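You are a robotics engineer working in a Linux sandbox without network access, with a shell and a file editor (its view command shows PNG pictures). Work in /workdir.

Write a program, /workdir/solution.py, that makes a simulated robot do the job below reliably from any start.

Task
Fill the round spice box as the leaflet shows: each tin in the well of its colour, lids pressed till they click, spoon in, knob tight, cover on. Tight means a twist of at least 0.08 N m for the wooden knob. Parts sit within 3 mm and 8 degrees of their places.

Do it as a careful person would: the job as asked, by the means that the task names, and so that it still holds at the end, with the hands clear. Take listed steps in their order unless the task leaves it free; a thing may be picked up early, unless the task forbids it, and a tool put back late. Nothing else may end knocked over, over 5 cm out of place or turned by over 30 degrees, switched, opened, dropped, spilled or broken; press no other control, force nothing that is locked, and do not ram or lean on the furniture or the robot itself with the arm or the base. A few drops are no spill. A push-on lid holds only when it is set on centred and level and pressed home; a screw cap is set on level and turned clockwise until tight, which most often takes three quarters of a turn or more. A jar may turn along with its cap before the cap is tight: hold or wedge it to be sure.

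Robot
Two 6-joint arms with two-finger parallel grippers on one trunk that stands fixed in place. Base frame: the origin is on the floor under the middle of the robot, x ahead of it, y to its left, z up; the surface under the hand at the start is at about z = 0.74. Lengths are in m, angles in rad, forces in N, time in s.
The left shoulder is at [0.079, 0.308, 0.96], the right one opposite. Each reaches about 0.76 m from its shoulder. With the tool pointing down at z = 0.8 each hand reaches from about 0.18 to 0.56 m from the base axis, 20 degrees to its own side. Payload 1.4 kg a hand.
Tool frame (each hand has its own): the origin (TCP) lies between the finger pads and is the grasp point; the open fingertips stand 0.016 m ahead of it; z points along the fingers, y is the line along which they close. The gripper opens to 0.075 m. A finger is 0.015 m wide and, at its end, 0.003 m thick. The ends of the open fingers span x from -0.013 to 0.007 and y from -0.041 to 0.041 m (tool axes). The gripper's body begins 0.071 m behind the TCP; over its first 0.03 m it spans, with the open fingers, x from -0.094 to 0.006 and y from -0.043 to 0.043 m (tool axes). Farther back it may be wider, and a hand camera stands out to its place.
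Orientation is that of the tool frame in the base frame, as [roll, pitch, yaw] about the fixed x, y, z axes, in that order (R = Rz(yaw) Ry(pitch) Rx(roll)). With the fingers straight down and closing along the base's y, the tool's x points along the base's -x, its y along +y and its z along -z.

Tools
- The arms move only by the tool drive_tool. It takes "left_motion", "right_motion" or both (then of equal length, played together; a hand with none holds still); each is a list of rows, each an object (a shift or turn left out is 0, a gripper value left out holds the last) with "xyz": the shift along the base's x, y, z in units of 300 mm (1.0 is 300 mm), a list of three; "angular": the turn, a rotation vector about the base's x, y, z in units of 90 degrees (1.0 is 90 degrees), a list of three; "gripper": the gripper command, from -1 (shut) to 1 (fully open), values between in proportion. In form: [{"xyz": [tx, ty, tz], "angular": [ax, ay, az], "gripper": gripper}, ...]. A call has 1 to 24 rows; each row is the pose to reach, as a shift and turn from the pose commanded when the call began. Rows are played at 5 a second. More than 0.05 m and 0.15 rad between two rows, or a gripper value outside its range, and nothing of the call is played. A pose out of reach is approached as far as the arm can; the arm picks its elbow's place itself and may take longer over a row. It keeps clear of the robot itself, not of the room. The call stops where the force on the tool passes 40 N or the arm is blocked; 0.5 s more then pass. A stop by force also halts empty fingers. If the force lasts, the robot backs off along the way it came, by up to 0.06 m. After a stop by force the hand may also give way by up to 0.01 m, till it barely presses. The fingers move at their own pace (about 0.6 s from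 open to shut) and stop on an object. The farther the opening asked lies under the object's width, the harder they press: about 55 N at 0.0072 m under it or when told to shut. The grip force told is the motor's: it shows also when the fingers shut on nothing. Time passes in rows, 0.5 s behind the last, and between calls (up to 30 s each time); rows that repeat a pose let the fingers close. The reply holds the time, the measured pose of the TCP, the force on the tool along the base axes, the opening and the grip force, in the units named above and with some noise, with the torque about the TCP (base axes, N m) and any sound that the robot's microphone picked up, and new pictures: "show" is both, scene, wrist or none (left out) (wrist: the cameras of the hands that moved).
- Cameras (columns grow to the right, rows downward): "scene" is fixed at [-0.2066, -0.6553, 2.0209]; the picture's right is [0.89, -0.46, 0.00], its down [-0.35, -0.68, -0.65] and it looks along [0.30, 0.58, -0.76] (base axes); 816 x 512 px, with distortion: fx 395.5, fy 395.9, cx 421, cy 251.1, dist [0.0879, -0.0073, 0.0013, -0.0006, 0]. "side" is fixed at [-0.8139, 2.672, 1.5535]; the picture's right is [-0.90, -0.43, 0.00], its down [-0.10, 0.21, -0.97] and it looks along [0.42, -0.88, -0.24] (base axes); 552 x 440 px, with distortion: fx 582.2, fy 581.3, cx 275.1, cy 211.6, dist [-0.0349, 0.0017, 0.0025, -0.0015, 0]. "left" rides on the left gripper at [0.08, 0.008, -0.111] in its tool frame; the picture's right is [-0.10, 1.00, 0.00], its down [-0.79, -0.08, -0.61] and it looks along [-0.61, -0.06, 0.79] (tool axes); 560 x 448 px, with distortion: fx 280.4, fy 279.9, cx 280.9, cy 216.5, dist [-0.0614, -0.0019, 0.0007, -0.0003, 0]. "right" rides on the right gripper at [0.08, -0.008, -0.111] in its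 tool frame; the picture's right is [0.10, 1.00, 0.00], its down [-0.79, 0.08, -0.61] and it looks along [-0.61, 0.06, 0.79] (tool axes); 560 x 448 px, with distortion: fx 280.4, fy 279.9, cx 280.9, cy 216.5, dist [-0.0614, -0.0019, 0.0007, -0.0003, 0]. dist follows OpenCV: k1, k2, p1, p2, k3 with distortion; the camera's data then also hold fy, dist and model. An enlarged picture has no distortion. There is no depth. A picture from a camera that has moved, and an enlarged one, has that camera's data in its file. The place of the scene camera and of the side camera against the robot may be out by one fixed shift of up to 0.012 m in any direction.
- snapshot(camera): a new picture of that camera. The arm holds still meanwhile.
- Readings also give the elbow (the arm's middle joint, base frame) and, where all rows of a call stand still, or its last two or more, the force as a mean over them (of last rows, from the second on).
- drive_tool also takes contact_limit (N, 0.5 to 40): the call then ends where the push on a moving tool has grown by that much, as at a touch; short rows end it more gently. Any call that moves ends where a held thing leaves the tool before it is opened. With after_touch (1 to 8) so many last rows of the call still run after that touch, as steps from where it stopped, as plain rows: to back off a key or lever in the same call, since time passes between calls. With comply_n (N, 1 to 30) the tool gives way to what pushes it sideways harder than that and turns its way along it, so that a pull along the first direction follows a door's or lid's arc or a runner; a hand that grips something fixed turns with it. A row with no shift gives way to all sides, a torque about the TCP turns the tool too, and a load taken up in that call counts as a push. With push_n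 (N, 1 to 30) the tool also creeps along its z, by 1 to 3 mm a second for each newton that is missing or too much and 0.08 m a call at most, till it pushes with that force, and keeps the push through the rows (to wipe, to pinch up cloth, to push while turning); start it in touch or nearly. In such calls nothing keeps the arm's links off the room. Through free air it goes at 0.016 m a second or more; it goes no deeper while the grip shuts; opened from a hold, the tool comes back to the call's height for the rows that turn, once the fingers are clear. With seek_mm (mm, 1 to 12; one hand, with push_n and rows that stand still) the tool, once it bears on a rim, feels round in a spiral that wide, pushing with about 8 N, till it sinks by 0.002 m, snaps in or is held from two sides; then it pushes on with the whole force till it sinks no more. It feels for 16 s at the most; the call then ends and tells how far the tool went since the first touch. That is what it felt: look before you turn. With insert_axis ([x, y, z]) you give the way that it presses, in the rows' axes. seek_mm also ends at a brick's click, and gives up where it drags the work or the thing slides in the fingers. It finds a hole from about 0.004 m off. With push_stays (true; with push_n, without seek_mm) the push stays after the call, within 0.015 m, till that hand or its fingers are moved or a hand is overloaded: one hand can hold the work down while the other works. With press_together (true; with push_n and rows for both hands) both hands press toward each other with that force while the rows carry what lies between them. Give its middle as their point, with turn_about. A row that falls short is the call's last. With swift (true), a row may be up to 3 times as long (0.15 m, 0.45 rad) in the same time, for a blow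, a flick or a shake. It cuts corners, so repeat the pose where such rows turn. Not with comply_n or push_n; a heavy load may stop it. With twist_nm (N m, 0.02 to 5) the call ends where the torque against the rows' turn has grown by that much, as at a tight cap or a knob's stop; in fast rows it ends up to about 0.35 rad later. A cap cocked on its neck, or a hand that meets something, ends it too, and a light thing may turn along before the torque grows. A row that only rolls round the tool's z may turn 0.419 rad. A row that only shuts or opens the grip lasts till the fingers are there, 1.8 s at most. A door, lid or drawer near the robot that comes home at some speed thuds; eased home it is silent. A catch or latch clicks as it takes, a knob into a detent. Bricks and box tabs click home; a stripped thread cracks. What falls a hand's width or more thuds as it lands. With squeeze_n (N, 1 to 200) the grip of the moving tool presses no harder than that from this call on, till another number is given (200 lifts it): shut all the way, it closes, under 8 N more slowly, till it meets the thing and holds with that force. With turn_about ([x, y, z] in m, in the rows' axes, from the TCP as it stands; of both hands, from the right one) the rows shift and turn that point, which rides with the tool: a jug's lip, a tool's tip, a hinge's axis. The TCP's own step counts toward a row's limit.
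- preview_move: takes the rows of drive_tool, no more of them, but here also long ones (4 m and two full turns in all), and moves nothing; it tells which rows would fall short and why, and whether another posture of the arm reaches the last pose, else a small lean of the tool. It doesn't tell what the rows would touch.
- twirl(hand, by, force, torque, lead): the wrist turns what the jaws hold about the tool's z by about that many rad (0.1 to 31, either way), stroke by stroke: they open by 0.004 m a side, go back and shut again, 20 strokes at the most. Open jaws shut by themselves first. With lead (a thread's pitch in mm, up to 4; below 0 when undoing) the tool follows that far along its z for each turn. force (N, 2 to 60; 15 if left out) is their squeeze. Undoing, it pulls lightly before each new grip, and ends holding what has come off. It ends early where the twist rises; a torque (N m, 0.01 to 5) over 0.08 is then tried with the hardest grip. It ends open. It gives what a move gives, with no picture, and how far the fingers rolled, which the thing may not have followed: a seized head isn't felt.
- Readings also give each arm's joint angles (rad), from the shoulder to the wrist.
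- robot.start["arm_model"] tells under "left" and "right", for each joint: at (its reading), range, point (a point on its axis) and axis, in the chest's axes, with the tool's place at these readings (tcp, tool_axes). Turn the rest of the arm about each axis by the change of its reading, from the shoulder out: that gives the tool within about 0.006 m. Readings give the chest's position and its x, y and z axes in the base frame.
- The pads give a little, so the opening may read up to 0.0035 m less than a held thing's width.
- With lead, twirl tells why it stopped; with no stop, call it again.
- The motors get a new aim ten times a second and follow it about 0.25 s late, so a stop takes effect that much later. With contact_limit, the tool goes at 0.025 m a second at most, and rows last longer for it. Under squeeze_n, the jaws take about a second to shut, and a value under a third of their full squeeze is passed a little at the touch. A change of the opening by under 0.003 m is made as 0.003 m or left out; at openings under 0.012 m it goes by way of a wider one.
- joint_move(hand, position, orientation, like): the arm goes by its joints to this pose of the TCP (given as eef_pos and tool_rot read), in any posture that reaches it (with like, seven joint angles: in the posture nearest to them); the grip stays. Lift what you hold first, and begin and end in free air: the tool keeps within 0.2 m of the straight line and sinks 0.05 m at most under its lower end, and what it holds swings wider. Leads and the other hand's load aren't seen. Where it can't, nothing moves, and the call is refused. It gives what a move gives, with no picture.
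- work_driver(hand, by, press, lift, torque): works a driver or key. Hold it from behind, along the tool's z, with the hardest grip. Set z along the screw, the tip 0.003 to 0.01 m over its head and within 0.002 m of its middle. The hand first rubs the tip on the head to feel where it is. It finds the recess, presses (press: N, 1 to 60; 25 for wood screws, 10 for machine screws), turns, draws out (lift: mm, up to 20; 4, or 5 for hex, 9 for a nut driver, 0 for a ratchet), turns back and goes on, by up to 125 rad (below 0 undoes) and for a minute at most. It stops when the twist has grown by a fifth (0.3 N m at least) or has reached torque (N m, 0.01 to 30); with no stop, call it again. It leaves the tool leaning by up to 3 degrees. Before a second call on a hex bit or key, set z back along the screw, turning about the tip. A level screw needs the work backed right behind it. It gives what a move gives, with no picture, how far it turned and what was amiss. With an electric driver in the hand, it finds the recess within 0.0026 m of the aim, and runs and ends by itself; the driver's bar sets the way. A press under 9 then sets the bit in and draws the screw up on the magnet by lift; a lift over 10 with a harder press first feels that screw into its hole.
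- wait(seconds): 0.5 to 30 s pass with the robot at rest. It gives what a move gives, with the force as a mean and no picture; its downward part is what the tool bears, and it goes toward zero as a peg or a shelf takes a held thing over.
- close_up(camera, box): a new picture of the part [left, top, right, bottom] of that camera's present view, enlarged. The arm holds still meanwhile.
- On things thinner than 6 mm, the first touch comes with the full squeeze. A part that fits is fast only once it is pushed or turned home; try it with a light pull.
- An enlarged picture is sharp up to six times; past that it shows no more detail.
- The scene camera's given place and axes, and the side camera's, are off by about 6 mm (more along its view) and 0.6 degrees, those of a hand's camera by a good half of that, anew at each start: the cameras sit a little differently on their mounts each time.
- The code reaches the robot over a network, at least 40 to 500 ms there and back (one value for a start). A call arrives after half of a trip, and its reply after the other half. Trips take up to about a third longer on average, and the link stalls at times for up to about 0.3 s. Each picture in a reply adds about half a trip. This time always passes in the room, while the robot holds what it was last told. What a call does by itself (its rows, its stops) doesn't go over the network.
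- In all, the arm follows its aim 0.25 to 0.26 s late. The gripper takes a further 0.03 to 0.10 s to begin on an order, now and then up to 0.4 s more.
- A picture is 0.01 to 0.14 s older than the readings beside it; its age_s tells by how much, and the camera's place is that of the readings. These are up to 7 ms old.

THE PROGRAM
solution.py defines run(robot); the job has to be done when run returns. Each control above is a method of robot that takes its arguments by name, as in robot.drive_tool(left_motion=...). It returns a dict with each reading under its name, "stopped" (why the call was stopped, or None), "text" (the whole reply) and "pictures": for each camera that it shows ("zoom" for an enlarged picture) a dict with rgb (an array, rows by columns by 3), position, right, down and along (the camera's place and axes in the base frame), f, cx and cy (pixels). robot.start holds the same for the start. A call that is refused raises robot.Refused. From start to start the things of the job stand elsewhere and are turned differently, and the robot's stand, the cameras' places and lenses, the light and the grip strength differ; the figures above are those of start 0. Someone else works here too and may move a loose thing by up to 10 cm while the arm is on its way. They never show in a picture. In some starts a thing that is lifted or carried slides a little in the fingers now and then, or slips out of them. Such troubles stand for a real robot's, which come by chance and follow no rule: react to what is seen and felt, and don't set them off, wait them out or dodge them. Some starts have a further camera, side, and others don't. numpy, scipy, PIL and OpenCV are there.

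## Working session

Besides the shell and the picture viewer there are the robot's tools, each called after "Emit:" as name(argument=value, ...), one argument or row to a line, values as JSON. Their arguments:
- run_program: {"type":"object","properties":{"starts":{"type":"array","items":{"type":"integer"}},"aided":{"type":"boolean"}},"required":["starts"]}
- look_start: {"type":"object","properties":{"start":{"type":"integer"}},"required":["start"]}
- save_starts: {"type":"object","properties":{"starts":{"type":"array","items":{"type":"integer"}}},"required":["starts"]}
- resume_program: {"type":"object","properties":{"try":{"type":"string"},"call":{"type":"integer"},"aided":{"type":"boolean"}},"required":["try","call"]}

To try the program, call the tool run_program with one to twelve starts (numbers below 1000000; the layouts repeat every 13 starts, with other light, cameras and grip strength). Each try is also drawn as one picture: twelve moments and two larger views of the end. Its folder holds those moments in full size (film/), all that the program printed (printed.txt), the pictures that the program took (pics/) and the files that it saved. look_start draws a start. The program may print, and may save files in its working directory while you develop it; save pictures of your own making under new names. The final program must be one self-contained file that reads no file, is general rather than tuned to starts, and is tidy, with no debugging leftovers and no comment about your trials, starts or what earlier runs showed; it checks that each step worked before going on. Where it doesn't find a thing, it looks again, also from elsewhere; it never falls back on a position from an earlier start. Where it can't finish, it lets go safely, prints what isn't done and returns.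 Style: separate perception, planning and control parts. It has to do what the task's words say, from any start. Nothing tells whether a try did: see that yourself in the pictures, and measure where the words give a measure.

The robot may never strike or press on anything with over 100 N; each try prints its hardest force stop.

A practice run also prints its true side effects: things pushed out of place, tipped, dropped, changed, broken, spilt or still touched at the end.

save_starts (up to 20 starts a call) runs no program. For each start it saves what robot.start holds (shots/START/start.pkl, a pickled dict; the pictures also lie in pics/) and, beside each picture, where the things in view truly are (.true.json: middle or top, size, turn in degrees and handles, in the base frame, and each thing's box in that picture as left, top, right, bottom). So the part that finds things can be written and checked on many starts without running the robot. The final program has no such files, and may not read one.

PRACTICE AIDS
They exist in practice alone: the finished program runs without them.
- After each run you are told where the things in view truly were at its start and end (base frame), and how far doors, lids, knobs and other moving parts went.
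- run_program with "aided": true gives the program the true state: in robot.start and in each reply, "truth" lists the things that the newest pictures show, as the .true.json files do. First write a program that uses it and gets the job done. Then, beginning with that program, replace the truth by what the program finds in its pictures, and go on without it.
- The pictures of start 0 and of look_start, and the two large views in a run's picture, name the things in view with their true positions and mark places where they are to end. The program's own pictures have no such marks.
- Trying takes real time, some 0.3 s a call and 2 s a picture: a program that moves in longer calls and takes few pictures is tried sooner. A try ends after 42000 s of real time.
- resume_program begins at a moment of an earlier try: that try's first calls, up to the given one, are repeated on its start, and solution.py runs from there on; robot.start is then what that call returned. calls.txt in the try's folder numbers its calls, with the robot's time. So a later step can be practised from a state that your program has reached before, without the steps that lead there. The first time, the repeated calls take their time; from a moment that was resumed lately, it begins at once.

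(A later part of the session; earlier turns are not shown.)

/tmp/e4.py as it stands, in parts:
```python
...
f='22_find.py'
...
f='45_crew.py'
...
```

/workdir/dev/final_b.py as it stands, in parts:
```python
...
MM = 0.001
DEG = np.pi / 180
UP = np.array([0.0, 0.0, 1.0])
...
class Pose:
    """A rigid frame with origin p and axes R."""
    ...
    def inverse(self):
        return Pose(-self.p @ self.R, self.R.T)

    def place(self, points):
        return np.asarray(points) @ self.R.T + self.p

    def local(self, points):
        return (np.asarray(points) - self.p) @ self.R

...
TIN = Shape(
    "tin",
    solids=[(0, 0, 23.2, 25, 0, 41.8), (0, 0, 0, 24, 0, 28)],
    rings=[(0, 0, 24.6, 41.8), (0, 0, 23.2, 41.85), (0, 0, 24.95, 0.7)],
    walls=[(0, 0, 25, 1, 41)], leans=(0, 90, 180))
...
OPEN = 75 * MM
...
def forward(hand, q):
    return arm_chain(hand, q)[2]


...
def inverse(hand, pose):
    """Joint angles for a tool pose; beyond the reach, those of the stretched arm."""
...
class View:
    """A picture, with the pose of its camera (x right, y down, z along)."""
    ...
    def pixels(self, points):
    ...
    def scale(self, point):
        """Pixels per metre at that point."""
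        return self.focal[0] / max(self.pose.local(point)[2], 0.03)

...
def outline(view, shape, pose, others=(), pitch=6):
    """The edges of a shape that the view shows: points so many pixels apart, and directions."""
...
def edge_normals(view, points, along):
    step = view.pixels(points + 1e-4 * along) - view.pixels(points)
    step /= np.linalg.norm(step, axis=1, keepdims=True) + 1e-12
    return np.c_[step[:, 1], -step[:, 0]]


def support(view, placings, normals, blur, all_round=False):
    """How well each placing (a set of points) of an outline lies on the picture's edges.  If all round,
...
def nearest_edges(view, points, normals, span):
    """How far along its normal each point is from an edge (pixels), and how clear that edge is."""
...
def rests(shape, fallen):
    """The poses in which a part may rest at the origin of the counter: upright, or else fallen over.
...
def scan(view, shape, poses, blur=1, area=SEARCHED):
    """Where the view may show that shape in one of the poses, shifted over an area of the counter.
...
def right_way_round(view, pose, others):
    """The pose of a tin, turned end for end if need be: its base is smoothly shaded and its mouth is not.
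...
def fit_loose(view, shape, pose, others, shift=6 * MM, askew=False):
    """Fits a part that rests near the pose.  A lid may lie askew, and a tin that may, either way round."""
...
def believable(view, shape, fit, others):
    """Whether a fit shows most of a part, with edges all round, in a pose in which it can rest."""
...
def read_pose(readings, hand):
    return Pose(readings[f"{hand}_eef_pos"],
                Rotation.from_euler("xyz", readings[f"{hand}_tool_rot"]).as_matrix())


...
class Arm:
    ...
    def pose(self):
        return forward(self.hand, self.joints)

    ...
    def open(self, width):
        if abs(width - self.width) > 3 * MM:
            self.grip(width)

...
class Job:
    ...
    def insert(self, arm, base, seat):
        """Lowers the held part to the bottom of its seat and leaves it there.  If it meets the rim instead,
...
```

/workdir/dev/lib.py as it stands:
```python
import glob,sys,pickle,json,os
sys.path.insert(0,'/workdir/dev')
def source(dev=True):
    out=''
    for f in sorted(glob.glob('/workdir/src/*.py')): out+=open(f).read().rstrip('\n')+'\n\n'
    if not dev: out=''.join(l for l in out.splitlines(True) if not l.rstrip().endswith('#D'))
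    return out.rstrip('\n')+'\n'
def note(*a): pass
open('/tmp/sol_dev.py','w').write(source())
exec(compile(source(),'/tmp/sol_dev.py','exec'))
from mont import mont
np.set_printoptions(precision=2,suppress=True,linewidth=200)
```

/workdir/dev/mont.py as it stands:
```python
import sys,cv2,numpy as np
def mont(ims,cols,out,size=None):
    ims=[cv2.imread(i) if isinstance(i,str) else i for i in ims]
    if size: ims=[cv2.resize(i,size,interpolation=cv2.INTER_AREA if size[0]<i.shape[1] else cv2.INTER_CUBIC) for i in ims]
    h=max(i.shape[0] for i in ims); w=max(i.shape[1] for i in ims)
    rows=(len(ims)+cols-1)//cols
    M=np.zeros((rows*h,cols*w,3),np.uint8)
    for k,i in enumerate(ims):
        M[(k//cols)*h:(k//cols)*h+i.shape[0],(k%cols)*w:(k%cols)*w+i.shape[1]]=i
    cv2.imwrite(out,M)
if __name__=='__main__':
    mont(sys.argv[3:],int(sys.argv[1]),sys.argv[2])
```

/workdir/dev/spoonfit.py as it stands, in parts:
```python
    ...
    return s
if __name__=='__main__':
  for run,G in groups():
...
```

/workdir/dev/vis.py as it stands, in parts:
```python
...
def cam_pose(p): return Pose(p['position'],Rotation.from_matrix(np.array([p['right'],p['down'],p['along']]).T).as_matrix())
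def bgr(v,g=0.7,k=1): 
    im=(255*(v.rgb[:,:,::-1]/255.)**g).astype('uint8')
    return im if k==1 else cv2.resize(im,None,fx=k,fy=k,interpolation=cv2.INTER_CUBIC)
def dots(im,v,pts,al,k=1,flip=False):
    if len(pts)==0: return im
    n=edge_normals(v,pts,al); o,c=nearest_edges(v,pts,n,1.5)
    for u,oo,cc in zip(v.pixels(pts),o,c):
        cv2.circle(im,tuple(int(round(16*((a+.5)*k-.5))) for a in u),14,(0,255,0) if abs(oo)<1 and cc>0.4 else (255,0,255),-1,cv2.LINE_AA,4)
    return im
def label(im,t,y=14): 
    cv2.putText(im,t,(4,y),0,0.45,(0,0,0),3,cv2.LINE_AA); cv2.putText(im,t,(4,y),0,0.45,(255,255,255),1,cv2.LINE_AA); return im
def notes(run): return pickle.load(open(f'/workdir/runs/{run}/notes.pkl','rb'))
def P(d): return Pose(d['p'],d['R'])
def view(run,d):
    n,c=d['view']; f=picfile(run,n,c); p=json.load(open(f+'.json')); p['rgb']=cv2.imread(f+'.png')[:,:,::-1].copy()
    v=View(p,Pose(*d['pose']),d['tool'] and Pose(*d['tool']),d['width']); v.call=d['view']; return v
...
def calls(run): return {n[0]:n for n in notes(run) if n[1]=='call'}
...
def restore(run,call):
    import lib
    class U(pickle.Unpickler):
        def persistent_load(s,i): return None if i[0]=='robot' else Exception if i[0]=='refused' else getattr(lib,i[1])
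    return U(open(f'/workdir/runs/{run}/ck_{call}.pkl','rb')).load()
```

Emit:
run_program(
  starts=[232,227,228,223,226],
)

```text
start 232: the program ran to its end; ended at 1189 s after 559 calls; force stops 0; side effects: none; picture: runs/049_start232/film.png
truly, at the start (base frame, m): round spice box middle [0.457, -0.053, 0.755], turned -81.0 degrees; turmeric tin middle [0.458, 0.367, 0.765], turned -90.0 degrees; chili tin middle [0.378, 0.461, 0.761], turned -118.0 degrees; salt tin middle [0.497, 0.445, 0.761], turned 9.0 degrees; mint tin middle [0.701, 0.247, 0.761], turned -121.0 degrees; cumin tin middle [0.536, 0.285, 0.765], turned -90.0 degrees; mustard tin middle [0.458, 0.285, 0.765], turned -90.0 degrees; coriander tin middle [0.378, 0.364, 0.765], turned -161.0 degrees; spice spoon middle [0.414, -0.43, 0.777], turned -94.0 degrees; glazed box cover middle [0.463, -0.298, 0.779], turned -94.0 degrees; clear lid middle [0.383, 0.26, 0.755], turned 3.0 degrees; clear lid middle [0.452, 0.183, 0.755], turned -22.0 degrees; clear lid middle [0.232, 0.386, 0.753], turned -132.0 degrees; clear lid middle [0.342, 0.183, 0.755], turned -99.0 degrees; clear lid middle [0.295, 0.075, 0.751], turned -41.0 degrees; clear lid middle [0.349, -0.436, 0.759], turned 172.0 degrees
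truly, at the end (base frame, m): round spice box middle [0.457, -0.053, 0.755], turned -81.0 degrees; turmeric tin middle [0.457, -0.054, 0.767], turned -141.0 degrees; chili tin middle [0.465, -0.11, 0.767], turned 114.0 degrees; salt tin middle [0.511, -0.074, 0.767], turned -53.0 degrees; mint tin middle [0.503, -0.016, 0.767], turned -121.0 degrees; cumin tin middle [0.449, 0.004, 0.767], turned -141.0 degrees; mustard tin middle [0.403, -0.032, 0.767], turned -79.0 degrees; coriander tin middle [0.412, -0.089, 0.767], turned 122.0 degrees; spice spoon middle [0.382, -0.065, 0.775], turned -82.0 degrees; glazed box cover middle [0.457, -0.053, 0.793], turned -179.0 degrees; clear lid middle [0.449, 0.004, 0.794], turned -26.0 degrees; clear lid middle [0.503, -0.016, 0.794], turned -51.0 degrees; clear lid middle [0.412, -0.089, 0.794], turned -103.0 degrees; clear lid middle [0.511, -0.074, 0.794], turned -130.0 degrees; clear lid middle [0.457, -0.054, 0.794], turned -71.0 degrees; clear lid middle [0.403, -0.032, 0.794], turned -125.0 degrees
The spice box is filled and covered.
calls 559 real s 1234 cpu 149

start 227: the program ran to its end; ended at 1149 s after 549 calls; force stops 0; side effects: none; picture: runs/049_start227/film.png
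truly, at the start (base frame, m): round spice box middle [0.449, -0.032, 0.755], turned -87.0 degrees; turmeric tin middle [0.458, 0.317, 0.765], turned -90.0 degrees; chili tin middle [0.224, 0.165, 0.761], turned -82.0 degrees; salt tin middle [0.555, 0.271, 0.765], turned -140.0 degrees; mint tin middle [0.252, -0.099, 0.761], turned -31.0 degrees; cumin tin middle [0.558, 0.475, 0.761], turned -137.0 degrees; mustard tin middle [0.458, 0.235, 0.765], turned -90.0 degrees; coriander tin middle [0.536, 0.153, 0.765], turned -90.0 degrees; spice spoon middle [0.424, -0.494, 0.777], turned -87.0 degrees; glazed box cover middle [0.456, -0.357, 0.779], turned -87.0 degrees; clear lid middle [0.38, 0.235, 0.755], turned -90.0 degrees; clear lid middle [0.345, 0.156, 0.755], turned -169.0 degrees; clear lid middle [0.411, 0.388, 0.753], turned 110.0 degrees; clear lid middle [0.302, 0.235, 0.755], turned -90.0 degrees; clear lid middle [0.294, 0.048, 0.751], turned 45.0 degrees; clear lid middle [0.289, -0.412, 0.759], turned 0.0 degrees
truly, at the end (base frame, m): round spice box middle [0.449, -0.032, 0.755], turned -87.0 degrees; turmeric tin middle [0.449, -0.032, 0.767], turned -134.0 degrees; chili tin middle [0.452, -0.09, 0.767], turned -73.0 degrees; salt tin middle [0.5, -0.058, 0.767], turned 170.0 degrees; mint tin middle [0.498, 0.0, 0.767], turned -69.0 degrees; cumin tin middle [0.446, 0.027, 0.767], turned 163.0 degrees; mustard tin middle [0.397, -0.006, 0.767], turned -88.0 degrees; coriander tin middle [0.4, -0.063, 0.767], turned 43.0 degrees; spice spoon middle [0.373, -0.036, 0.775], turned -88.0 degrees; glazed box cover middle [0.448, -0.032, 0.793], turned -165.0 degrees; clear lid middle [0.446, 0.027, 0.794], turned -115.0 degrees; clear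 lid middle [0.5, -0.058, 0.794], turned 161.0 degrees; clear lid middle [0.4, -0.063, 0.794], turned 39.0 degrees; clear lid middle [0.452, -0.09, 0.794], turned -79.0 degrees; clear lid middle [0.449, -0.032, 0.794], turned 26.0 degrees; clear lid middle [0.397, -0.006, 0.794], turned 70.0 degrees
The spice box is filled and covered.
calls 549 real s 1188 cpu 144

start 228: the program ran to its end; ended at 1054 s after 565 calls; force stops 0; side effects: none; picture: runs/049_start228/film.png
truly, at the start (base frame, m): round spice box middle [0.519, 0.055, 0.755], turned -81.0 degrees; turmeric tin middle [0.508, 0.417, 0.765], turned -90.0 degrees; chili tin middle [0.486, 0.51, 0.761], turned 102.0 degrees; salt tin middle [0.435, 0.429, 0.765], turned -132.0 degrees; mint tin middle [0.337, 0.118, 0.761], turned -152.0 degrees; cumin tin middle [0.594, 0.319, 0.765], turned -161.0 degrees; mustard tin middle [0.508, 0.335, 0.765], turned -90.0 degrees; coriander tin middle [0.731, 0.327, 0.761], turned 152.0 degrees; spice spoon middle [0.479, -0.368, 0.777], turned -89.0 degrees; glazed box cover middle [0.517, -0.232, 0.779], turned -89.0 degrees; clear lid middle [0.371, 0.529, 0.751], turned -24.0 degrees; clear lid middle [0.43, 0.253, 0.755], turned -90.0 degrees; clear lid middle [0.352, 0.417, 0.755], turned -90.0 degrees; clear lid middle [0.506, 0.232, 0.755], turned -81.0 degrees; clear lid middle [0.358, 0.289, 0.755], turned -176.0 degrees; clear lid middle [0.288, -0.023, 0.751], turned -37.0 degrees
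truly, at the end (base frame, m): round spice box middle [0.519, 0.055, 0.755], turned -81.0 degrees; turmeric tin middle [0.519, 0.056, 0.767], turned -133.0 degrees; chili tin middle [0.528, -0.001, 0.767], turned -19.0 degrees; salt tin middle [0.573, 0.035, 0.767], turned 166.0 degrees; mint tin middle [0.564, 0.092, 0.767], turned -123.0 degrees; cumin tin middle [0.51, 0.113, 0.767], turned 151.0 degrees; mustard tin middle [0.464, 0.076, 0.767], turned -82.0 degrees; coriander tin middle [0.474, 0.018, 0.767], turned 1.0 degrees; glazed box cover middle [0.519, 0.056, 0.793], turned -158.0 degrees; clear lid middle [0.464, 0.076, 0.794], turned -95.0 degrees; clear lid middle [0.564, 0.092, 0.794], turned -100.0 degrees; clear lid middle [0.528, -0.001, 0.794], turned -139.0 degrees; clear lid middle [0.519, 0.056, 0.794], turned -100.0 degrees; clear lid middle [0.51, 0.113, 0.794], turned 164.0 degrees; clear lid middle [0.573, 0.035, 0.794], turned -9.0 degrees; clear lid middle [0.474, 0.018, 0.794], turned 57.0 degrees
Trouble: the lid is not where it was.
The spice box is filled and covered.
calls 565 real s 1143 cpu 150

start 223: the program ran to its end; ended at 1312 s after 645 calls; force stops 0; side effects: none; picture: runs/049_start223/film.png
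truly, at the start (base frame, m): round spice box middle [0.531, -0.094, 0.755], turned -113.0 degrees; turmeric tin middle [0.558, 0.317, 0.765], turned -90.0 degrees; chili tin middle [0.473, 0.249, 0.765], turned 98.0 degrees; salt tin middle [0.601, 0.397, 0.761], turned -24.0 degrees; mint tin middle [0.558, 0.153, 0.765], turned -90.0 degrees; cumin tin middle [0.434, 0.463, 0.761], turned 145.0 degrees; mustard tin middle [0.558, 0.235, 0.765], turned -90.0 degrees; coriander tin middle [0.638, 0.177, 0.765], turned 22.0 degrees; spice spoon middle [0.539, -0.48, 0.777], turned -90.0 degrees; glazed box cover middle [0.579, -0.345, 0.779], turned -90.0 degrees; clear lid middle [0.387, 0.335, 0.755], turned -67.0 degrees; clear lid middle [0.352, -0.124, 0.751], turned -84.0 degrees; clear lid middle [0.351, -0.015, 0.751], turned 26.0 degrees; clear lid middle [0.331, 0.199, 0.753], turned -167.0 degrees; clear lid middle [0.482, 0.158, 0.755], turned 109.0 degrees; clear lid middle [0.364, -0.337, 0.759], turned 130.0 degrees
truly, at the end (base frame, m): round spice box middle [0.531, -0.094, 0.755], turned -113.0 degrees; turmeric tin middle [0.532, -0.094, 0.767], turned -135.0 degrees; chili tin middle [0.51, -0.147, 0.767], turned 74.0 degrees; salt tin middle [0.567, -0.139, 0.767], turned -26.0 degrees; mint tin middle [0.589, -0.087, 0.767], turned -124.0 degrees; cumin tin middle [0.553, -0.041, 0.767], turned 62.0 degrees; mustard tin middle [0.497, -0.048, 0.767], turned -104.0 degrees; coriander tin middle [0.474, -0.102, 0.767], turned -22.0 degrees; spice spoon middle [0.462, -0.065, 0.775], turned -113.0 degrees; glazed box cover middle [0.531, -0.094, 0.793], turned -144.0 degrees; clear lid middle [0.474, -0.102, 0.794], turned -119.0 degrees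; clear lid middle [0.532, -0.094, 0.794], turned -84.0 degrees; clear lid middle [0.589, -0.087, 0.794], turned 3.0 degrees; clear lid middle [0.51, -0.147, 0.794], turned 150.0 degrees; clear lid middle [0.567, -0.139, 0.794], turned 76.0 degrees; clear lid middle [0.553, -0.041, 0.794], turned 167.0 degrees
Trouble: the left arm stopped: stopped in row 6 (left hand): the held thing left the tool; the commanded pose is now the measured one.
The spice box is filled and covered.
calls 645 real s 1383 cpu 198

start 226: the program ran to its end; ended at 1241 s after 618 calls; force stops 0; side effects: none; picture: runs/049_start226/film.png
truly, at the start (base frame, m): round spice box middle [0.465, 0.038, 0.755], turned -113.0 degrees; turmeric tin middle [0.455, 0.4, 0.765], turned -88.0 degrees; chili tin middle [0.377, 0.397, 0.765], turned -88.0 degrees; salt tin middle [0.498, 0.509, 0.761], turned 126.0 degrees; mint tin middle [0.386, 0.225, 0.765], turned -2.0 degrees; cumin tin middle [0.537, 0.321, 0.765], turned -88.0 degrees; mustard tin middle [0.459, 0.318, 0.765], turned -88.0 degrees; coriander tin middle [0.235, 0.182, 0.761], turned -67.0 degrees; spice spoon middle [0.429, -0.36, 0.777], turned -86.0 degrees; glazed box cover middle [0.46, -0.223, 0.779], turned -86.0 degrees; clear lid middle [0.588, 0.474, 0.753], turned 11.0 degrees; clear lid middle [0.412, 0.566, 0.751], turned -142.0 degrees; clear lid middle [0.3, 0.529, 0.751], turned 143.0 degrees; clear lid middle [0.303, 0.311, 0.755], turned -88.0 degrees; clear lid middle [0.473, 0.237, 0.755], turned -34.0 degrees; clear lid middle [0.261, 0.053, 0.751], turned -148.0 degrees
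truly, at the end (base frame, m): round spice box middle [0.465, 0.038, 0.755], turned -112.0 degrees; turmeric tin middle [0.465, 0.037, 0.767], turned -132.0 degrees; chili tin middle [0.442, -0.016, 0.767], turned -173.0 degrees; salt tin middle [0.5, -0.008, 0.767], turned 23.0 degrees; mint tin middle [0.522, 0.046, 0.767], turned -20.0 degrees; cumin tin middle [0.487, 0.091, 0.767], turned -170.0 degrees; mustard tin middle [0.429, 0.084, 0.767], turned -110.0 degrees; coriander tin middle [0.407, 0.031, 0.767], turned -89.0 degrees; spice spoon middle [0.396, 0.066, 0.775], turned -113.0 degrees; glazed box cover middle [0.466, 0.038, 0.793], turned -135.0 degrees; clear lid middle [0.487, 0.091, 0.794], turned -37.0 degrees; clear lid middle [0.429, 0.084, 0.794], turned 144.0 degrees; clear lid middle [0.442, -0.016, 0.794], turned 52.0 degrees; clear lid middle [0.5, -0.008, 0.794], turned -51.0 degrees; clear lid middle [0.522, 0.046, 0.794], turned -56.0 degrees; clear lid middle [0.465, 0.037, 0.794], turned -109.0 degrees
Trouble: the left arm stopped: stopped in row 5 (left hand): the held thing left the tool; the commanded pose is now the measured one.
The spice box is filled and covered.
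calls 618 real s 1400 cpu 307
```

```bash
cd /workdir && grep -n "def view_of" -B42 -A32 src/40_arm.py; ls runs/049_start232 | head -8; python dev/log.py 049_start226 0 9999 trouble,discover,plan | awk '/trouble/{f=1} f' | head -60 | cut -c1-170
```

```text
28-    The joints are soft and stick, so each is aimed past its goal by what its friction takes."""
29-
30-    def __init__(self, robot, hand):
31-        self.robot, self.hand = robot, hand
32-        self.readings = robot.start
33-        self.optics = robot.start["pictures"][hand]
34-        self.mount = self.finger_mount = self.find_mount()
35-        self.load, self.in_hand = None, Pose()
36-        self.motors = inverse(hand, read_pose(robot.start, hand))
37-        self.offsets, self.ways = np.zeros((2, 6))
38-        self.learned = np.zeros((2, 6))
39-        self.jerks = np.array([JOG_START, JOG_START])
40-        self.aim = None
41-        self.heard = ""
42-
43-    @property
44-    def joints(self):
45-        return self.motors + self.offsets
46-
47-    @property
48-    def pose(self):
49-        return forward(self.hand, self.joints)
50-
51-    @property
52-    def weight(self):
53-        return 0.0 if self.load is None else HOLDS[self.load.shape].weight
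54-
55-    @property
56-    def width(self):
57-        return self.readings[f"{self.hand}_gripper_width"]
58-
59-    @property
60-    def twist(self):
61-        """The torque that is felt against a clockwise turn, with the joints' friction."""
62-        return self.readings[f"{self.hand}_moment"][2]
63-
64-    @property
65-    def is_empty(self):
66-        return self.width < 1.5 * MM
67-
68-    # ---- pictures
69-
70:    def view_of(self, picture):
71-        return View(picture, self.pose @ self.mount, self.pose, self.width)
72-
73-    def find_mount(self):
74-        """The camera's pose on the gripper, corrected by where it sees the open fingers."""
75-        mount = read_pose(self.readings, self.hand).inverse() @ camera_pose(self.optics)
76-        fit = fit_fingers(View(self.optics, mount), self.width)
77-        return fit.pose.inverse() @ mount if fit.match > 0.6 else mount
78-
79-    @cached_property
80-    def lookouts(self):
81-        """Poses high above the counter, each with how surely it shows the places."""
82-        poses = [stance(self.hand, course * DEG, radius)
83-                 for course in range(-50, 51, 10) for radius in (0.19, 0.26, 0.34, 0.42)]
84-        return {pose: clarity(View(self.optics, pose @ self.mount, pose)) for pose in poses}
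85-
86-    def look(self):
87-        return self.view_of(self.robot.snapshot(camera=self.hand)["pictures"][self.hand])
88-
89-    def look_at(self, points, margin=8 * MM):
90-        """An enlarged picture of the part of the view that holds these points."""
91-        whole = self.view_of(self.optics)
92-        pixels = np.clip(whole.pixels(points), 0, whole.size)
93-        border = margin * whole.scale(np.mean(points, 0))
94-        share = np.max((np.ptp(pixels, axis=0) + 2 * border) / whole.size)
95-        if share > 0.9:
96-            return self.look()
97-        size = max(share, 1 / 6) * whole.size
98-        corner = np.clip((pixels.min(0) + pixels.max(0) - size) / 2, 0, whole.size - size)
99-        reply = self.robot.close_up(camera=self.hand, box=[int(v) for v in (*corner, *(corner + size))])
100-        return self.view_of(reply["pictures"]["zoom"])
101-
102-    # ---- calls
calls.txt
ck_106.pkl
ck_134.pkl
ck_156.pkl
ck_182.pkl
ck_202.pkl
ck_222.pkl
ck_244.pkl
174 trouble the left arm stopped: stopped in row 5 (left hand): the held thing left the tool; the commanded pose is now the measured one
182 discover tin 0.44 [533.2 472.1 743. ] lid
183 discover tin 0.44 [370.6 403.5 743. ] None
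184 discover tin 0.75 [351.7 420.3 768. ] None
185 discover tin 0.53 [411.9 335.9 779. ] tin
186 discover tin 0.52 [484.3 421.4 760.7] None
187 discover tin 0.51 [441.1 135.9 779. ] None
188 discover tin 0.48 [586.7 170.1 760.7] None
189 discover tin 0.48 [266.9 421.7 768. ] None
192 discover tin 0.55 [378.6 544.5 743. ] lid
193 discover tin 0.53 [244.9  91.4 743. ] lid
194 discover tin 0.53 [370.  405.5 743. ] None
195 discover tin 0.69 [412.8 321.  779. ] None
196 discover tin 0.63 [351.  419.6 768. ] None
197 discover tin 0.62 [419.4  81.1 779. ] None
200 discover tin 0.65 [ 711.5 -196.8  760.7] None
201 discover tin 0.65 [655.2 280.1 768. ] None
202 discover tin 0.62 [ 688.6 -146.   768. ] None
203 discover tin 0.58 [625.3 198.  768. ] None
204 discover tin 0.57 [798.1 274.6 768. ] None
207 discover tin 0.39 [646.1  48.4 743. ] None
208 discover tin 0.64 [646.9  67.8 768. ] None
209 discover tin 0.57 [428.4  43.  779. ] None
210 discover tin 0.55 [650.8 -17.5 768. ] None
211 discover tin 0.51 [403.    6.3 779. ] None
212 discover tin 0.51 [464.    5.8 779. ] tin
213 discover knob 0.42 [687.1 -41.8 743. ] None
218 discover tin 0.43 [ 518.3 -343.1  768. ] None
219 discover tin 0.42 [ 518.3 -427.6  768. ] None
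220 discover tin 0.40 [ 518.7 -506.4  768. ] None
221 discover tin 0.40 [ 603.8 -672.7  760.7] None
224 discover tin 0.48 [ 524.9 -333.2  768. ] None
225 discover tin 0.47 [ 675.  -116.2  760.7] None
226 discover tin 0.45 [ 719.3 -180.6  760.7] None
227 discover tin 0.44 [682.7  -7.6 760.7] None
228 discover tin 0.43 [ 525.2 -544.7  768. ] None
229 discover tin 0.43 [ 619.8 -165.2  760.7] None
230 discover tin 0.43 [ 571.8 -600.9  760.7] None
231 discover tin 0.40 [ 529.4 -498.6  760.7] None
234 discover tin 0.56 [286.7 276.  743. ] lid
235 discover tin 0.45 [438.7 210.3 743. ] lid
236 discover tin 0.75 [222.1 240.9 768. ] tin
237 discover tin 0.62 [243.8 260.5 768. ] None
238 discover tin 0.61 [450.9 336.4 768. ] tin
239 discover lid 0.43 [469.5 373.9 743. ] tin
244 discover tin 0.48 [372.3 406.6 743. ] None
245 discover tin 0.43 [531.1 477.9 743. ] lid
246 discover tin 0.75 [351.5 420.1 768. ] tin
246 plan chili [388.2 396.6 764.8] left -38 [306.4 243.6 746.9]
257 plan chili [297.8 243.8 744.8] left 8 None
274 plan mustard [442.5 326.  738.7] left 15 None
290 plan coriander [226.  187.9 738.8] left 8 None
307 plan lid [252.6  58.1 739. ] left 15 None
325 plan lid [456.  245.5 738.6] left 15 None
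346 plan lid [293.9 316.8 743.3] left 22 None
372 plan lid [571.  481.3 738.2] left 28 None
396 plan lid [282.8 538.4 740.5] left 15 None
416 plan lid [395.  574.4 739.7] left 15 None
438 plan lid [ 372.7 -491.8  739.2] right 15 None
463 plan spoon [ 420.4 -357.2  747.2] right 15 None
```

```bash
cd /workdir && cat src/20_fit.py
```

```text
# ======================================================================================
# Perception
# ======================================================================================

class View:
    """A picture, with the pose of its camera (x right, y down, z along)."""

    def __init__(self, picture, pose, tool=None, width=OPEN):
        self.picture, self.pose, self.tool, self.width = picture, pose, tool, width
        self.rgb = picture["rgb"]
        self.focal = np.array([picture["f"], picture.get("fy", picture["f"])])
        self.centre = np.array([picture["cx"], picture["cy"]])
        self.lens = np.array(picture.get("dist", np.zeros(5)), float)
        self.size = np.array(self.rgb.shape[1::-1])
        self.blurred = {}

    def pixels(self, points):
        seen = self.pose.local(points).astype(np.asarray(points).dtype)
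        depth = np.maximum(seen[..., 2], 1e-3)
        x, y = seen[..., 0] / depth, seen[..., 1] / depth
        if self.lens.any():
            k1, k2, p1, p2, _ = self.lens.tolist()
            r2 = np.minimum(x * x + y * y, 2.5)
            gain = 1 + r2 * (k1 + k2 * r2) + 2 * p1 * y + 2 * p2 * x
            x, y = x * gain + p2 * r2, y * gain + p1 * r2
        (fx, fy), (cx, cy) = self.focal.tolist(), self.centre.tolist()
        return np.stack([x * fx + cx, y * fy + cy], -1)

    def inside(self, points, border=4):
        pixels = self.pixels(points)
        return np.all((pixels > border) & (pixels < self.size - 1 - border), -1)

    def scale(self, point):
        """Pixels per metre at that point."""
        return self.focal[0] / max(self.pose.local(point)[2], 0.03)

    def shows(self, points, others=()):
        """Which points are in the picture, and hidden neither by the robot nor by others."""
        shown = self.inside(points)
        if others and shown.any():
            tubes = np.vstack([thing.tubes(thing.shape.solids) for thing in others])
            shown[shown] = ~behind_tubes(points[shown], self.pose.p, tubes, 0.0)
        if self.tool is not None and shown.any():
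            shown[shown] = ~behind_hulls(self.tool.local(points[shown]), self.tool.local(self.pose.p),
                                         gripper_hulls(round(self.width, 3)))
            shown &= ~behind_hulls(points, self.pose.p, [STAND], -10 * MM)
        return shown

    def rays(self, pixels):
        optics = np.array([[self.focal[0], 0, self.centre[0]], [0, self.focal[1], self.centre[1]],
                           [0, 0, 1]])
        flat = cv2.undistortPoints(np.reshape(pixels, (-1, 1, 2)).astype(float), optics, self.lens)
        return np.c_[flat[:, 0], np.ones(len(flat))] @ self.pose.R.T

    @cached_property
    def gripper_mask(self):
        """The pixels that show the gripper."""
        columns, rows = self.size // 4
        pixels = np.stack(np.meshgrid(np.arange(columns), np.arange(rows)), -1) * 4 + 1.5
        eye = self.tool.local(self.pose.p)
        hidden = behind_hulls(eye + self.rays(pixels) @ self.tool.R, eye,
                              gripper_hulls(round(self.width, 3)), 1.2 * MM)
        return cv2.resize(hidden.reshape(rows, columns).astype(np.uint8), tuple(self.size)) > 0

    def colours(self, points):
        return sample(cv2.GaussianBlur(self.rgb, (0, 0), 1.0), self.pixels(points)[None])[0] + 1.0

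    @cached_property
    def warmth(self):
        """How far from white each pixel is; not a number on the gripper."""
        smooth = cv2.GaussianBlur(self.rgb.astype(np.float32), (0, 0), 1.0)
        return np.where(self.gripper_mask, np.nan, 1 - smooth.min(2) / (smooth.max(2) + 20))

    def probe(self, image, points):
        """An image's values at rows of points; not a number outside the picture."""
        pixels = self.pixels(points).astype(np.float32)
        return cv2.remap(image, pixels, None, cv2.INTER_NEAREST, borderValue=np.nan)

    @cached_property
    def tone(self):
        """The picture on a scale where the grain is about even."""
        return cv2.GaussianBlur(16 * np.sqrt(self.rgb.astype(np.float32) + 4), (0, 0), 0.8)

    @cached_property
    def slopes(self):
        smooth = cv2.GaussianBlur(self.tone, (0, 0), 0.6)
        gx, gy = (cv2.Sobel(smooth, -1, *order, scale=1 / 8) for order in ((1, 0), (0, 1)))
        return (gx * gx - gy * gy).sum(2), 2 * (gx * gy).sum(2)

    @cached_property
    def grain(self):
        """The slope of tone that a plain surface shows."""
        return max(0.3, float(np.sqrt(np.percentile(np.hypot(*self.slopes), 40))))

    def edge_map(self, blur):
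        """Edges of even strength, as harmonics of their direction, blurred by so many pixels."""
        if not self.blurred:
            power = np.hypot(*self.slopes) + 1e-9
            weight = power / (cv2.dilate(power, np.ones((5, 5))) + (2.5 * self.grain) ** 2)
            if self.tool is not None:
                weight *= ~self.gripper_mask
            self.blurred[0] = weight[..., None] * harmonics(*(s / power for s in self.slopes))
        if blur not in self.blurred:
            self.blurred[blur] = cv2.GaussianBlur(self.blurred[0], (0, 0), blur) * math.hypot(1, blur)
        return self.blurred[blur]


def harmonics(cos2, sin2):
    return np.stack([cos2, sin2, 0.8 * (cos2 * cos2 - sin2 * sin2), 1.6 * cos2 * sin2], -1)


def sample(image, pixels):
    return cv2.remap(image, np.asarray(pixels, np.float32), None, cv2.INTER_LINEAR)


def behind_tubes(points, eye, tubes, slack):
    """Which points are hidden from the eye by upright tubes, these made thinner by slack."""
    ray = (eye - points)[:, None]
    start = points[:, None, :2] - tubes[:, :2]
    rise = np.where(np.abs(ray[..., 2]) < 1e-9, 1e-9, ray[..., 2])
    ends = [(z - points[:, 2:]) / rise for z in (tubes[:, 4] + slack, tubes[:, 5] - slack)]
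    run = (ray[..., :2] ** 2).sum(-1) + 1e-12
    nearest = -(start * ray[..., :2]).sum(-1) / run
    miss = (start ** 2).sum(-1) - nearest ** 2 * run
    outer = np.sqrt(np.maximum((tubes[:, 3] - slack) ** 2 - miss, 0) / run)
    inner = np.sqrt(np.maximum((tubes[:, 2] + slack) ** 2 * (tubes[:, 2] > 0) - miss, 0) / run)
    enter = np.maximum(np.maximum(np.minimum(*ends), nearest - outer), 0)
    leave = np.minimum(np.minimum(np.maximum(*ends), nearest + outer), 1)
    return ((enter < leave) & ((enter < nearest - inner) | (leave > nearest + inner))).any(1)


def behind_hulls(points, eye, hulls, margin=0.7 * MM):
    """Which points are hidden from the eye by convex bodies, these grown by the margin."""
    hidden = np.zeros(len(points), bool)
    for planes in hulls:
        rate = (eye - points) @ planes[:, :3].T + 1e-12
        crossing = (margin - planes[:, 3] - points @ planes[:, :3].T) / rate
        hidden |= (np.where(rate < 0, crossing, 0).max(1).clip(0)
                   < np.where(rate > 0, crossing, 1).min(1))
    return hidden


def outline(view, shape, pose, others=(), pitch=6):
    """The edges of a shape that the view shows: points so many pixels apart, and directions."""
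    eye = pose.local(view.pose.p)
    points, along = shape.edges(eye, pitch / view.scale(pose.p))
    keep = ~behind_tubes(points, eye, shape.solids, 0.35 * MM)
    points, along = pose.place(points[keep]), along[keep] @ pose.R.T
    keep = view.shows(points, others)
    return points[keep], along[keep]


def edge_normals(view, points, along):
    step = view.pixels(points + 1e-4 * along) - view.pixels(points)
    step /= np.linalg.norm(step, axis=1, keepdims=True) + 1e-12
    return np.c_[step[:, 1], -step[:, 0]]


def support(view, placings, normals, blur, all_round=False):
    """How well each placing (a set of points) of an outline lies on the picture's edges.  If all round,
    edges along the outline's main direction are not enough."""
    wanted = harmonics(normals[:, 0] ** 2 - normals[:, 1] ** 2, 2 * normals[:, 0] * normals[:, 1])
    found = sample(view.edge_map(blur), view.pixels(placings.astype(np.float32)))
    weights = [wanted / len(wanted)]
    if all_round:
        across = wanted[:, :2] @ wanted[:, :2].mean(0) < 0
        weights.append(1.6 * wanted * across[:, None] / max(across.sum(), 1))
    return (found.reshape(len(found), -1) @ np.float32(weights).reshape(len(weights), -1).T).min(1)


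def nearest_edges(view, points, normals, span):
    """How far along its normal each point is from an edge (pixels), and how clear that edge is."""
    steps = np.arange(-span - 1.5, span + 1.6, 0.5)
    across = view.pixels(points)[:, None] + steps[:, None] * normals[:, None]
    beside = np.c_[-normals[:, 1], normals[:, 0]][:, None]
    profile = sum(sample(view.tone, across + k * beside) for k in (-3, -1.5, 0, 1.5, 3)) / 5
    slope = np.linalg.norm(profile[:, 3:-1] - profile[:, 1:-3], axis=2)
    before, here, after = slope[:, :-2], slope[:, 1:-1], slope[:, 2:]
    place = steps[3:-3] + 0.25 * (before - after) / np.minimum(before - 2 * here + after, -1e-6)
    clear = ((here >= before) & (here > after)) * here ** 2 / (here ** 2 + (2 * view.grain) ** 2)
    best = np.arange(len(points)), np.argmax(clear / (1 + (steps[3:-3] / span) ** 2), 1)
    return np.clip(place[best], -span, span), clear[best]


def leeway(shift, rotation=0.0, axes=np.eye(3)):
    """How far a pose may be off (one standard deviation) along and about the given axes."""
    spread = np.zeros((6, 6))
    spread[:3, :3], spread[3:, 3:] = axes * shift, axes * rotation
    return spread


@dataclass
class Fit:
    pose: Pose
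    match: float = 0.0      # share of the outline that lies on edges
    count: int = 0          # points of the outline that are in view

    @property
    def weight(self):
        return self.match * self.count ** 0.3


def fit_outline(view, edges_at, guess, spread, pivot):
    """The pose near the guess whose outline, edges_at(pose), best fits the picture."""
    random = np.random.default_rng(0)

    def posed(u):
        step = spread @ u
        return Pose(pivot + step[:3] + turn(step[3:]) @ (guess.p - pivot), turn(step[3:]) @ guess.R)

    def linear(u):
        """The outline at u, its normals, and how its points move with u in space and in pixels."""
        points, along = edges_at(posed(u))
        if len(points) < 12:
            raise Unseen
        normals = edge_normals(view, points, along)
        lever = points - pivot - spread[:3] @ u
        moves = spread[:3].T[:, None] + np.cross(spread[3:].T[:, None], lever)
        rates = ((view.pixels(points + 0.01 * moves) - view.pixels(points)) * normals).sum(-1).T
        return points, normals, moves, 100 * rates

    def search(blurs):
        """A cloud of unlike poses, narrowed down on ever sharper edge maps."""
        best, cloud = np.zeros(6), None
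        for blur in blurs:
            points, normals, moves, rates = linear(best)
            strength, modes = np.linalg.eigh(rates.T @ rates / len(rates))
            if cloud is None and math.sqrt(strength[-1]) < blur / 2 and blur > 1:
                continue
            some = random.permutation(len(points))[:200]
            stride = modes / np.sqrt(strength / (0.8 * blur) ** 2 + 3)
            for grain in (0.8 * blur, 0.5 * blur):
                if cloud is None:
                    trial = 1.4 * random.normal(size=(2500, 6))
                else:
                    trial = np.vstack([cloud, np.repeat(cloud, 14, 0)
                                       + random.normal(size=(14 * len(cloud), 6)) @ stride.T])
                placings = points[some] + np.tensordot(trial - best, moves[:, some], 1)
                score = support(view, placings, normals[some], blur) - 0.004 * (trial ** 2).sum(1)
                trial = trial[np.argsort(-score)[:1000]]
                cells = np.round(trial @ modes * np.sqrt(np.abs(strength)) / grain)
                cloud = trial[np.sort(np.unique(cells, axis=0, return_index=True)[1])[:50]]
            best = cloud[0]
        return best

    def refine(u):
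        for span in (3, 2, 1.5):
            points, normals, _, rates = linear(u)
            offset, clear = nearest_edges(view, points, normals, span)
            step = np.zeros(6)
            for width in (span, 0.6 * span, 0.9):
                weight = clear / (1 + ((offset - rates @ step) / width) ** 2) ** 2
                normal = rates.T @ (rates * weight[:, None]) + np.eye(6)
                step = np.linalg.solve(normal, rates.T @ (weight * offset) - u)
            u = u + step
        return Fit(posed(u), np.mean(clear * (np.abs(offset - rates @ step) < 1.0)), len(points))

    fits = [Fit(guess)]
    for blurs in (8, 4, 2, 1), (2, 1), ():
        with suppress(Unseen):
            fits.append(refine(search(blurs)))
    return max(fits, key=lambda fit: fit.weight)


class Unseen(Exception):
    """Too little of an outline is in view."""


def without_spin(spread, axis):
    return np.vstack([spread[:3], spread[3:] - np.outer(axis, axis @ spread[3:])])


def fit_shape(view, shape, guess, spread, others=()):
    if not shape.has_yaw:
        spread = without_spin(spread, guess.axis)
    return fit_outline(view, lambda pose: outline(view, shape, pose, others), guess, spread,
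                       guess.place(shape.height / 2 * UP))


def fit_assembly(view, base, parts, guess, spread, others=()):
    """Fits a base as one body with the parts that are fitted to it."""
    members = [Thing(thing.shape, guess @ base.pose.inverse() @ thing.pose) for thing in (base, *parts)]
    pieces = [outline(view, thing.shape, thing.pose, [*others, *(set(members) - {thing})])
              for thing in members]
    points, along = (np.vstack(piece) for piece in zip(*pieces))
    points, along = guess.local(points), along @ guess.R
    if not base.shape.has_yaw:
        spread = without_spin(spread, guess.axis)
    return fit_outline(view, lambda pose: (pose.place(points), along @ pose.R.T), guess, spread,
                       guess.place(base.shape.height * UP))


def fit_fingers(view, width):
    """Where the open fingers are, in a view whose own frame is the tool's."""
    points, along = [], []
    for a, b in zip(FINGER_OUTLINE, FINGER_OUTLINE[1:]):
        length = np.linalg.norm(b - a)
        shares = np.linspace(0.15, 0.85, 4 + int(length / (1.5 * MM)))[:, None]
        for mirror in ((1, 1, 1), (1, -1, 1)):
            points.append((a + shares * (b - a) + (0, width / 2, 0)) * mirror)
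            along.append(np.tile((b - a) / length * mirror, (len(shares), 1)))
    points, along = np.vstack(points), np.vstack(along)
    return fit_outline(view, lambda pose: (pose.place(points), along), Pose(),
                       leeway(3.5 * MM, 0.15 * DEG), np.zeros(3))
```

```bash
cd /workdir && cat > dev/lying.py <<'E'
import sys; sys.path.insert(0,'/workdir/dev')
from vis import *
import lib
np.set_printoptions(precision=2,suppress=True,linewidth=220)
def report(tag,v,pose,others=()):
    fit=fit_loose(v,TIN,pose,list(others),askew=True)
    pts,al=outline(v,TIN,fit.pose,others)
    full=len(outline(View(v.picture,v.pose),TIN,fit.pose)[0])
    ev=np.unique(v.pixels(pts)//6,axis=0,return_index=True)[1]
    n=edge_normals(v,pts,al)[ev]; o,c=nearest_edges(v,pts[ev],n,1.5)
    eye=fit.pose.local(v.pose.p)-TIN.height/2*UP
    r=right_way_round(v,fit.pose,others)
    print(tag,'match %.2f count %d/%d share %.2f support %.2f lean %.0f steep %.2f'%(fit.match,fit.count,full,np.mean(c*(abs(o)<1)),support(v,pts[ev][None],n,1,True)[0],fit.pose.lean/DEG,eye[2]/np.linalg.norm(eye)),'rwr',r is not None,'believe',believable(v,TIN,fit,others),'scale %.0f'%v.scale(pose.p),fit.pose.place(20*MM*UP)/MM,fit.pose.axis)
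    return label(dots(bgr(v),v,pts,al),tag)
if __name__=='__main__':
    ims=[]
    run='049_start226'
    for n in notes(run):
        if n[1]=='discover' and n[0] in (184,196,246,236):
            ims.append(report('226/%d'%n[0],view(run,n[2]),P(n[5])))
    job=restore('049_start232',244); arm=job.crew.arms['left']
    raw_mount=read_pose(arm.readings,'left')
    st=[n for n in notes('049_start232') if n[1]=='discover' and n[2]['pose'][0][1]>0][0]; v0=view('049_start232',st[2])
    r0=calls('049_start232')[st[0]]
    def corrected(p):
        cam=cam_pose(p)
        return cam
    def load(f):
        p=json.load(open(f[:-4]+'.json')); p['rgb']=cv2.imread(f)[:,:,::-1].copy(); return p
    p0=load('runs/048_start232/pics/000_left.png')
    mount=Pose((0.08,0.008,-0.111),Rotation.from_matrix(np.array([[-0.10,1,0],[-.79,-.08,-.61],[-.61,-.06,.79]]).T).as_matrix())
    q0=inverse('left',v0.tool)-arm.offsets; mount=forward('left',q0).inverse()@cam_pose(v0.picture)
    def mk(f):
        p=load(f); q=inverse('left',cam_pose(p)@mount.inverse()); t=forward('left',q+arm.offsets); return View(p,t@arm.mount,t,OPEN)
    out=[]
    for wide,zs in (260,(261,264)),(274,(277,283,284)),(361,(362,365,367,370,374)):
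        w=mk(f'runs/048_start232/pics/{wide}_left.png')
        cands=scan(w,TIN,rests(TIN,True),1,np.array([[.35,.2],[.6,.45]]))
        print(wide,[(round(float(s),2),p.place(20*MM*UP)/MM,round(p.lean/DEG)) for s,p in cands[:4]])
        for z in zs:
            v=mk(f'runs/048_start232/pics/{z}_zoom.png'); ims.append(report('232/%d'%z,v,cands[0][1]))
    mont(ims,5,'v/a.png',None) 
    im=cv2.imread('v/a.png'); cv2.imwrite('v/a.png',cv2.resize(im,None,fx=1800/im.shape[1],fy=1800/im.shape[1],interpolation=cv2.INTER_AREA))
E
python dev/lying.py
```

```text
226/184 match 0.65 count 182/182 share 0.66 support 1.14 lean 88 steep -0.23 rwr False believe False scale 4718 [371.87 411.93 765.44] [ 0.79 -0.61  0.03]
226/196 match 0.59 count 209/209 share 0.71 support 1.03 lean 91 steep -0.14 rwr False believe False scale 4745 [370.82 410.26 768.26] [ 0.8  -0.6  -0.01]
226/236 match 0.63 count 323/323 share 0.66 support 1.03 lean 86 steep 0.75 rwr True believe False scale 4036 [220.36 209.36 780.4 ] [ 0.13 -0.99  0.06]
226/246 match 0.78 count 289/289 share 0.75 support 1.20 lean 89 steep 0.42 rwr True believe [ True] scale 3983 [372.15 408.56 765.08] [-0.8   0.6   0.02]Traceback (most recent call last):
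  File "/workdir/dev/lying.py", line 21, in <module>
    job=restore('049_start232',244); arm=job.crew.arms['left']
  File "/workdir/dev/vis.py", line 50, in restore
    return U(open(f'/workdir/runs/{run}/ck_{call}.pkl','rb')).load()
           ~~~~~~~~~~~~~~~~~~~~~~~~~~~~~~~~~~~~~~~~~~~~~~~~~~~~~~~^^
EOFError: Ran out of input
```

View /workdir/v/a.png

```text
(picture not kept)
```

```bash
cd /workdir && python - <<'E'
s=open('dev/lying.py').read()
a=s.index("    job=restore"); b=s.index("    out=[]")
s=s[:a]+'''    N=notes('049_start232')
    offsets=np.array([n for n in N if n[1]=='calibrate'][-1][5]['left'][0])
    st=[n for n in N if n[1]=='inspect' and n[3]['name']=='turmeric'][0]; v0=view('049_start232',st[2])
    def load(f):
        p=json.load(open(f[:-4]+'.json')); p['rgb']=cv2.imread(f)[:,:,::-1].copy(); return p
    good=v0.tool.inverse()@v0.pose
    mount=forward('left',inverse('left',v0.tool)-offsets).inverse()@cam_pose(v0.picture)
    def mk(f):
        p=load(f); q=inverse('left',cam_pose(p)@mount.inverse()); t=forward('left',q+offsets); return View(p,t@good,t,OPEN)
'''+s[b:]
open('dev/lying.py','w').write(s)
E
python dev/lying.py
```

```text
226/184 match 0.65 count 182/182 share 0.66 support 1.14 lean 88 steep -0.23 rwr False believe False scale 4718 [371.87 411.93 765.44] [ 0.79 -0.61  0.03]
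226/196 match 0.59 count 209/209 share 0.71 support 1.03 lean 91 steep -0.14 rwr False believe False scale 4745 [370.82 410.26 768.26] [ 0.8  -0.6  -0.01]
226/236 match 0.63 count 323/323 share 0.66 support 1.03 lean 86 steep 0.75 rwr True believe False scale 4036 [220.36 209.36 780.4 ] [ 0.13 -0.99  0.06]
226/246 match 0.78 count 289/289 share 0.75 support 1.20 lean 89 steep 0.42 rwr True believe [ True] scale 3983 [372.15 408.56 765.08] [-0.8   0.6   0.02]
260 [(1.21, array([362.45, 372.45, 764.8 ]), 180), (0.64, array([374.15, 273.96, 774.82]), 45), (0.56, array([449.21, 289.8 , 774.82]), 45), (0.48, array([433.71, 209.15, 774.82]), 45)]Traceback (most recent call last):
  File "/workdir/dev/lying.py", line 36, in <module>
    v=mk(f'runs/048_start232/pics/{z}_zoom.png'); ims.append(report('232/%d'%z,v,cands[0][1]))
                                                             ~~~~~~^^^^^^^^^^^^^^^^^^^^^^^^^^
  File "/workdir/dev/lying.py", line 10, in report
    n=edge_normals(v,pts,al)[ev]; o,c=nearest_edges(v,pts[ev],n,1.5)
                                      ~~~~~~~~~~~~~^^^^^^^^^^^^^^^^^
  File "/tmp/sol_dev.py", line 541, in nearest_edges
    profile = sum(sample(view.tone, across + k * beside) for k in (-3, -1.5, 0, 1.5, 3)) / 5
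              ~~~^^^^^^^^^^^^^^^^^^^^^^^^^^^^^^^^^^^^^^^^^^^^^^^^^^^^^^^^^^^^^^^^^^^^^^^
  File "/tmp/sol_dev.py", line 541, in <genexpr>
    profile = sum(sample(view.tone, across + k * beside) for k in (-3, -1.5, 0, 1.5, 3)) / 5
                  ~~~~~~^^^^^^^^^^^^^^^^^^^^^^^^^^^^^^^^
  File "/tmp/sol_dev.py", line 478, in sample
    return cv2.remap(image, np.asarray(pixels, np.float32), None, cv2.INTER_LINEAR)
           ~~~~~~~~~^^^^^^^^^^^^^^^^^^^^^^^^^^^^^^^^^^^^^^^^^^^^^^^^^^^^^^^^^^^^^^^
cv2.error: OpenCV(4.12.0) /io/opencv/modules/imgproc/src/imgwarp.cpp:1703: error: (-215:Assertion failed) !_map1.empty() in function 'remap'
```

```bash
cd /workdir && python - <<'E'
s=open('dev/lying.py').read()
s=s.replace("v,cands[0][1]))","v,min((c[1] for c in cands),key=lambda p:np.linalg.norm(v.pixels(p.place(20*MM*UP))-v.size/2))))")
s=s.replace("for s,p in cands[:4]","for s,p in cands[:8]")
open('dev/lying.py','w').write(s)
E
python dev/lying.py | tail -13
```

```text
260 [(1.21, array([362.45, 372.45, 764.8 ]), 180), (0.64, array([374.15, 273.96, 774.82]), 45), (0.56, array([449.21, 289.8 , 774.82]), 45), (0.48, array([433.71, 209.15, 774.82]), 45), (0.47, array([517.78, 399.7 , 774.82]), 45), (0.39, array([505.22, 216.38, 768.  ]), 90), (0.39, array([462.82, 214.45, 768.  ]), 90), (0.38, array([417.97, 389.21, 768.  ]), 90)]
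232/261 match 0.41 count 326/326 share 0.45 support 0.58 lean 38 steep 0.48 rwr False believe False scale 4475 [457.14 288.51 762.81] [ 0.25 -0.56  0.79]
232/264 match 0.40 count 337/337 share 0.43 support 0.62 lean 34 steep 0.50 rwr False believe False scale 4660 [458.74 287.66 759.47] [ 0.31 -0.46  0.83]
274 [(1.02, array([359.45, 371.55, 764.8 ]), 180), (0.67, array([450.84, 285.65, 774.82]), 45), (0.58, array([421.09, 303.03, 799.  ]), 0), (0.48, array([359.54, 278.54, 774.82]), 45), (0.4, array([478.91, 267.83, 768.  ]), 90), (0.38, array([415.64, 213.87, 764.8 ]), 180), (0.38, array([451.42, 220.2 , 768.  ]), 90), (0.36, array([491.82, 222.32, 768.  ]), 90)]
232/277 match 0.41 count 315/315 share 0.38 support 0.56 lean 69 steep 0.85 rwr True believe False scale 4179 [451.06 288.91 765.77] [-0.76  0.54  0.37]
232/283 match 0.45 count 297/297 share 0.36 support 0.32 lean 38 steep 0.99 rwr False believe False scale 4171 [454.92 283.62 768.01] [-0.5   0.35  0.79]
232/284 match 0.39 count 313/314 share 0.34 support 0.37 lean 28 steep 0.98 rwr False believe False scale 4291 [421.34 304.6  796.46] [-0.44  0.15  0.88]
361 [(1.02, array([359.24, 371.3 , 764.8 ]), 180), (0.74, array([449.82, 285.35, 774.82]), 45), (0.57, array([418.  , 303.95, 799.  ]), 0), (0.5, array([489.71, 401.41, 774.82]), 45), (0.46, array([355.62, 280.7 , 774.82]), 45), (0.46, array([481.61, 264.91, 768.  ]), 90), (0.41, array([391.19, 321.19, 799.  ]), 0), (0.4, array([489.48, 222.76, 768.  ]), 90)]
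232/362 match 0.45 count 315/315 share 0.43 support 0.59 lean 72 steep 0.85 rwr True believe False scale 4142 [451.53 288.25 766.12] [-0.72  0.61  0.32]
232/365 match 0.36 count 343/345 share 0.36 support 0.47 lean 23 steep 0.59 rwr True believe False scale 4705 [400.99 322.45 788.3 ] [ 0.09 -0.39  0.92]
232/367 match 0.45 count 314/315 share 0.43 support 0.56 lean 70 steep 0.87 rwr True believe False scale 4119 [449.85 289.11 768.4 ] [-0.73  0.59  0.35]
232/370 match 0.40 count 292/292 share 0.38 support 0.39 lean 18 steep 0.93 rwr True believe False scale 4041 [421.85 305.   783.09] [-0.29  0.1   0.95]
232/374 match 0.90 count 254/254 share 0.91 support 1.28 lean 89 steep 0.64 rwr True believe [ True] scale 3943 [455.1  285.95 761.41] [-0.73  0.68  0.01]
```

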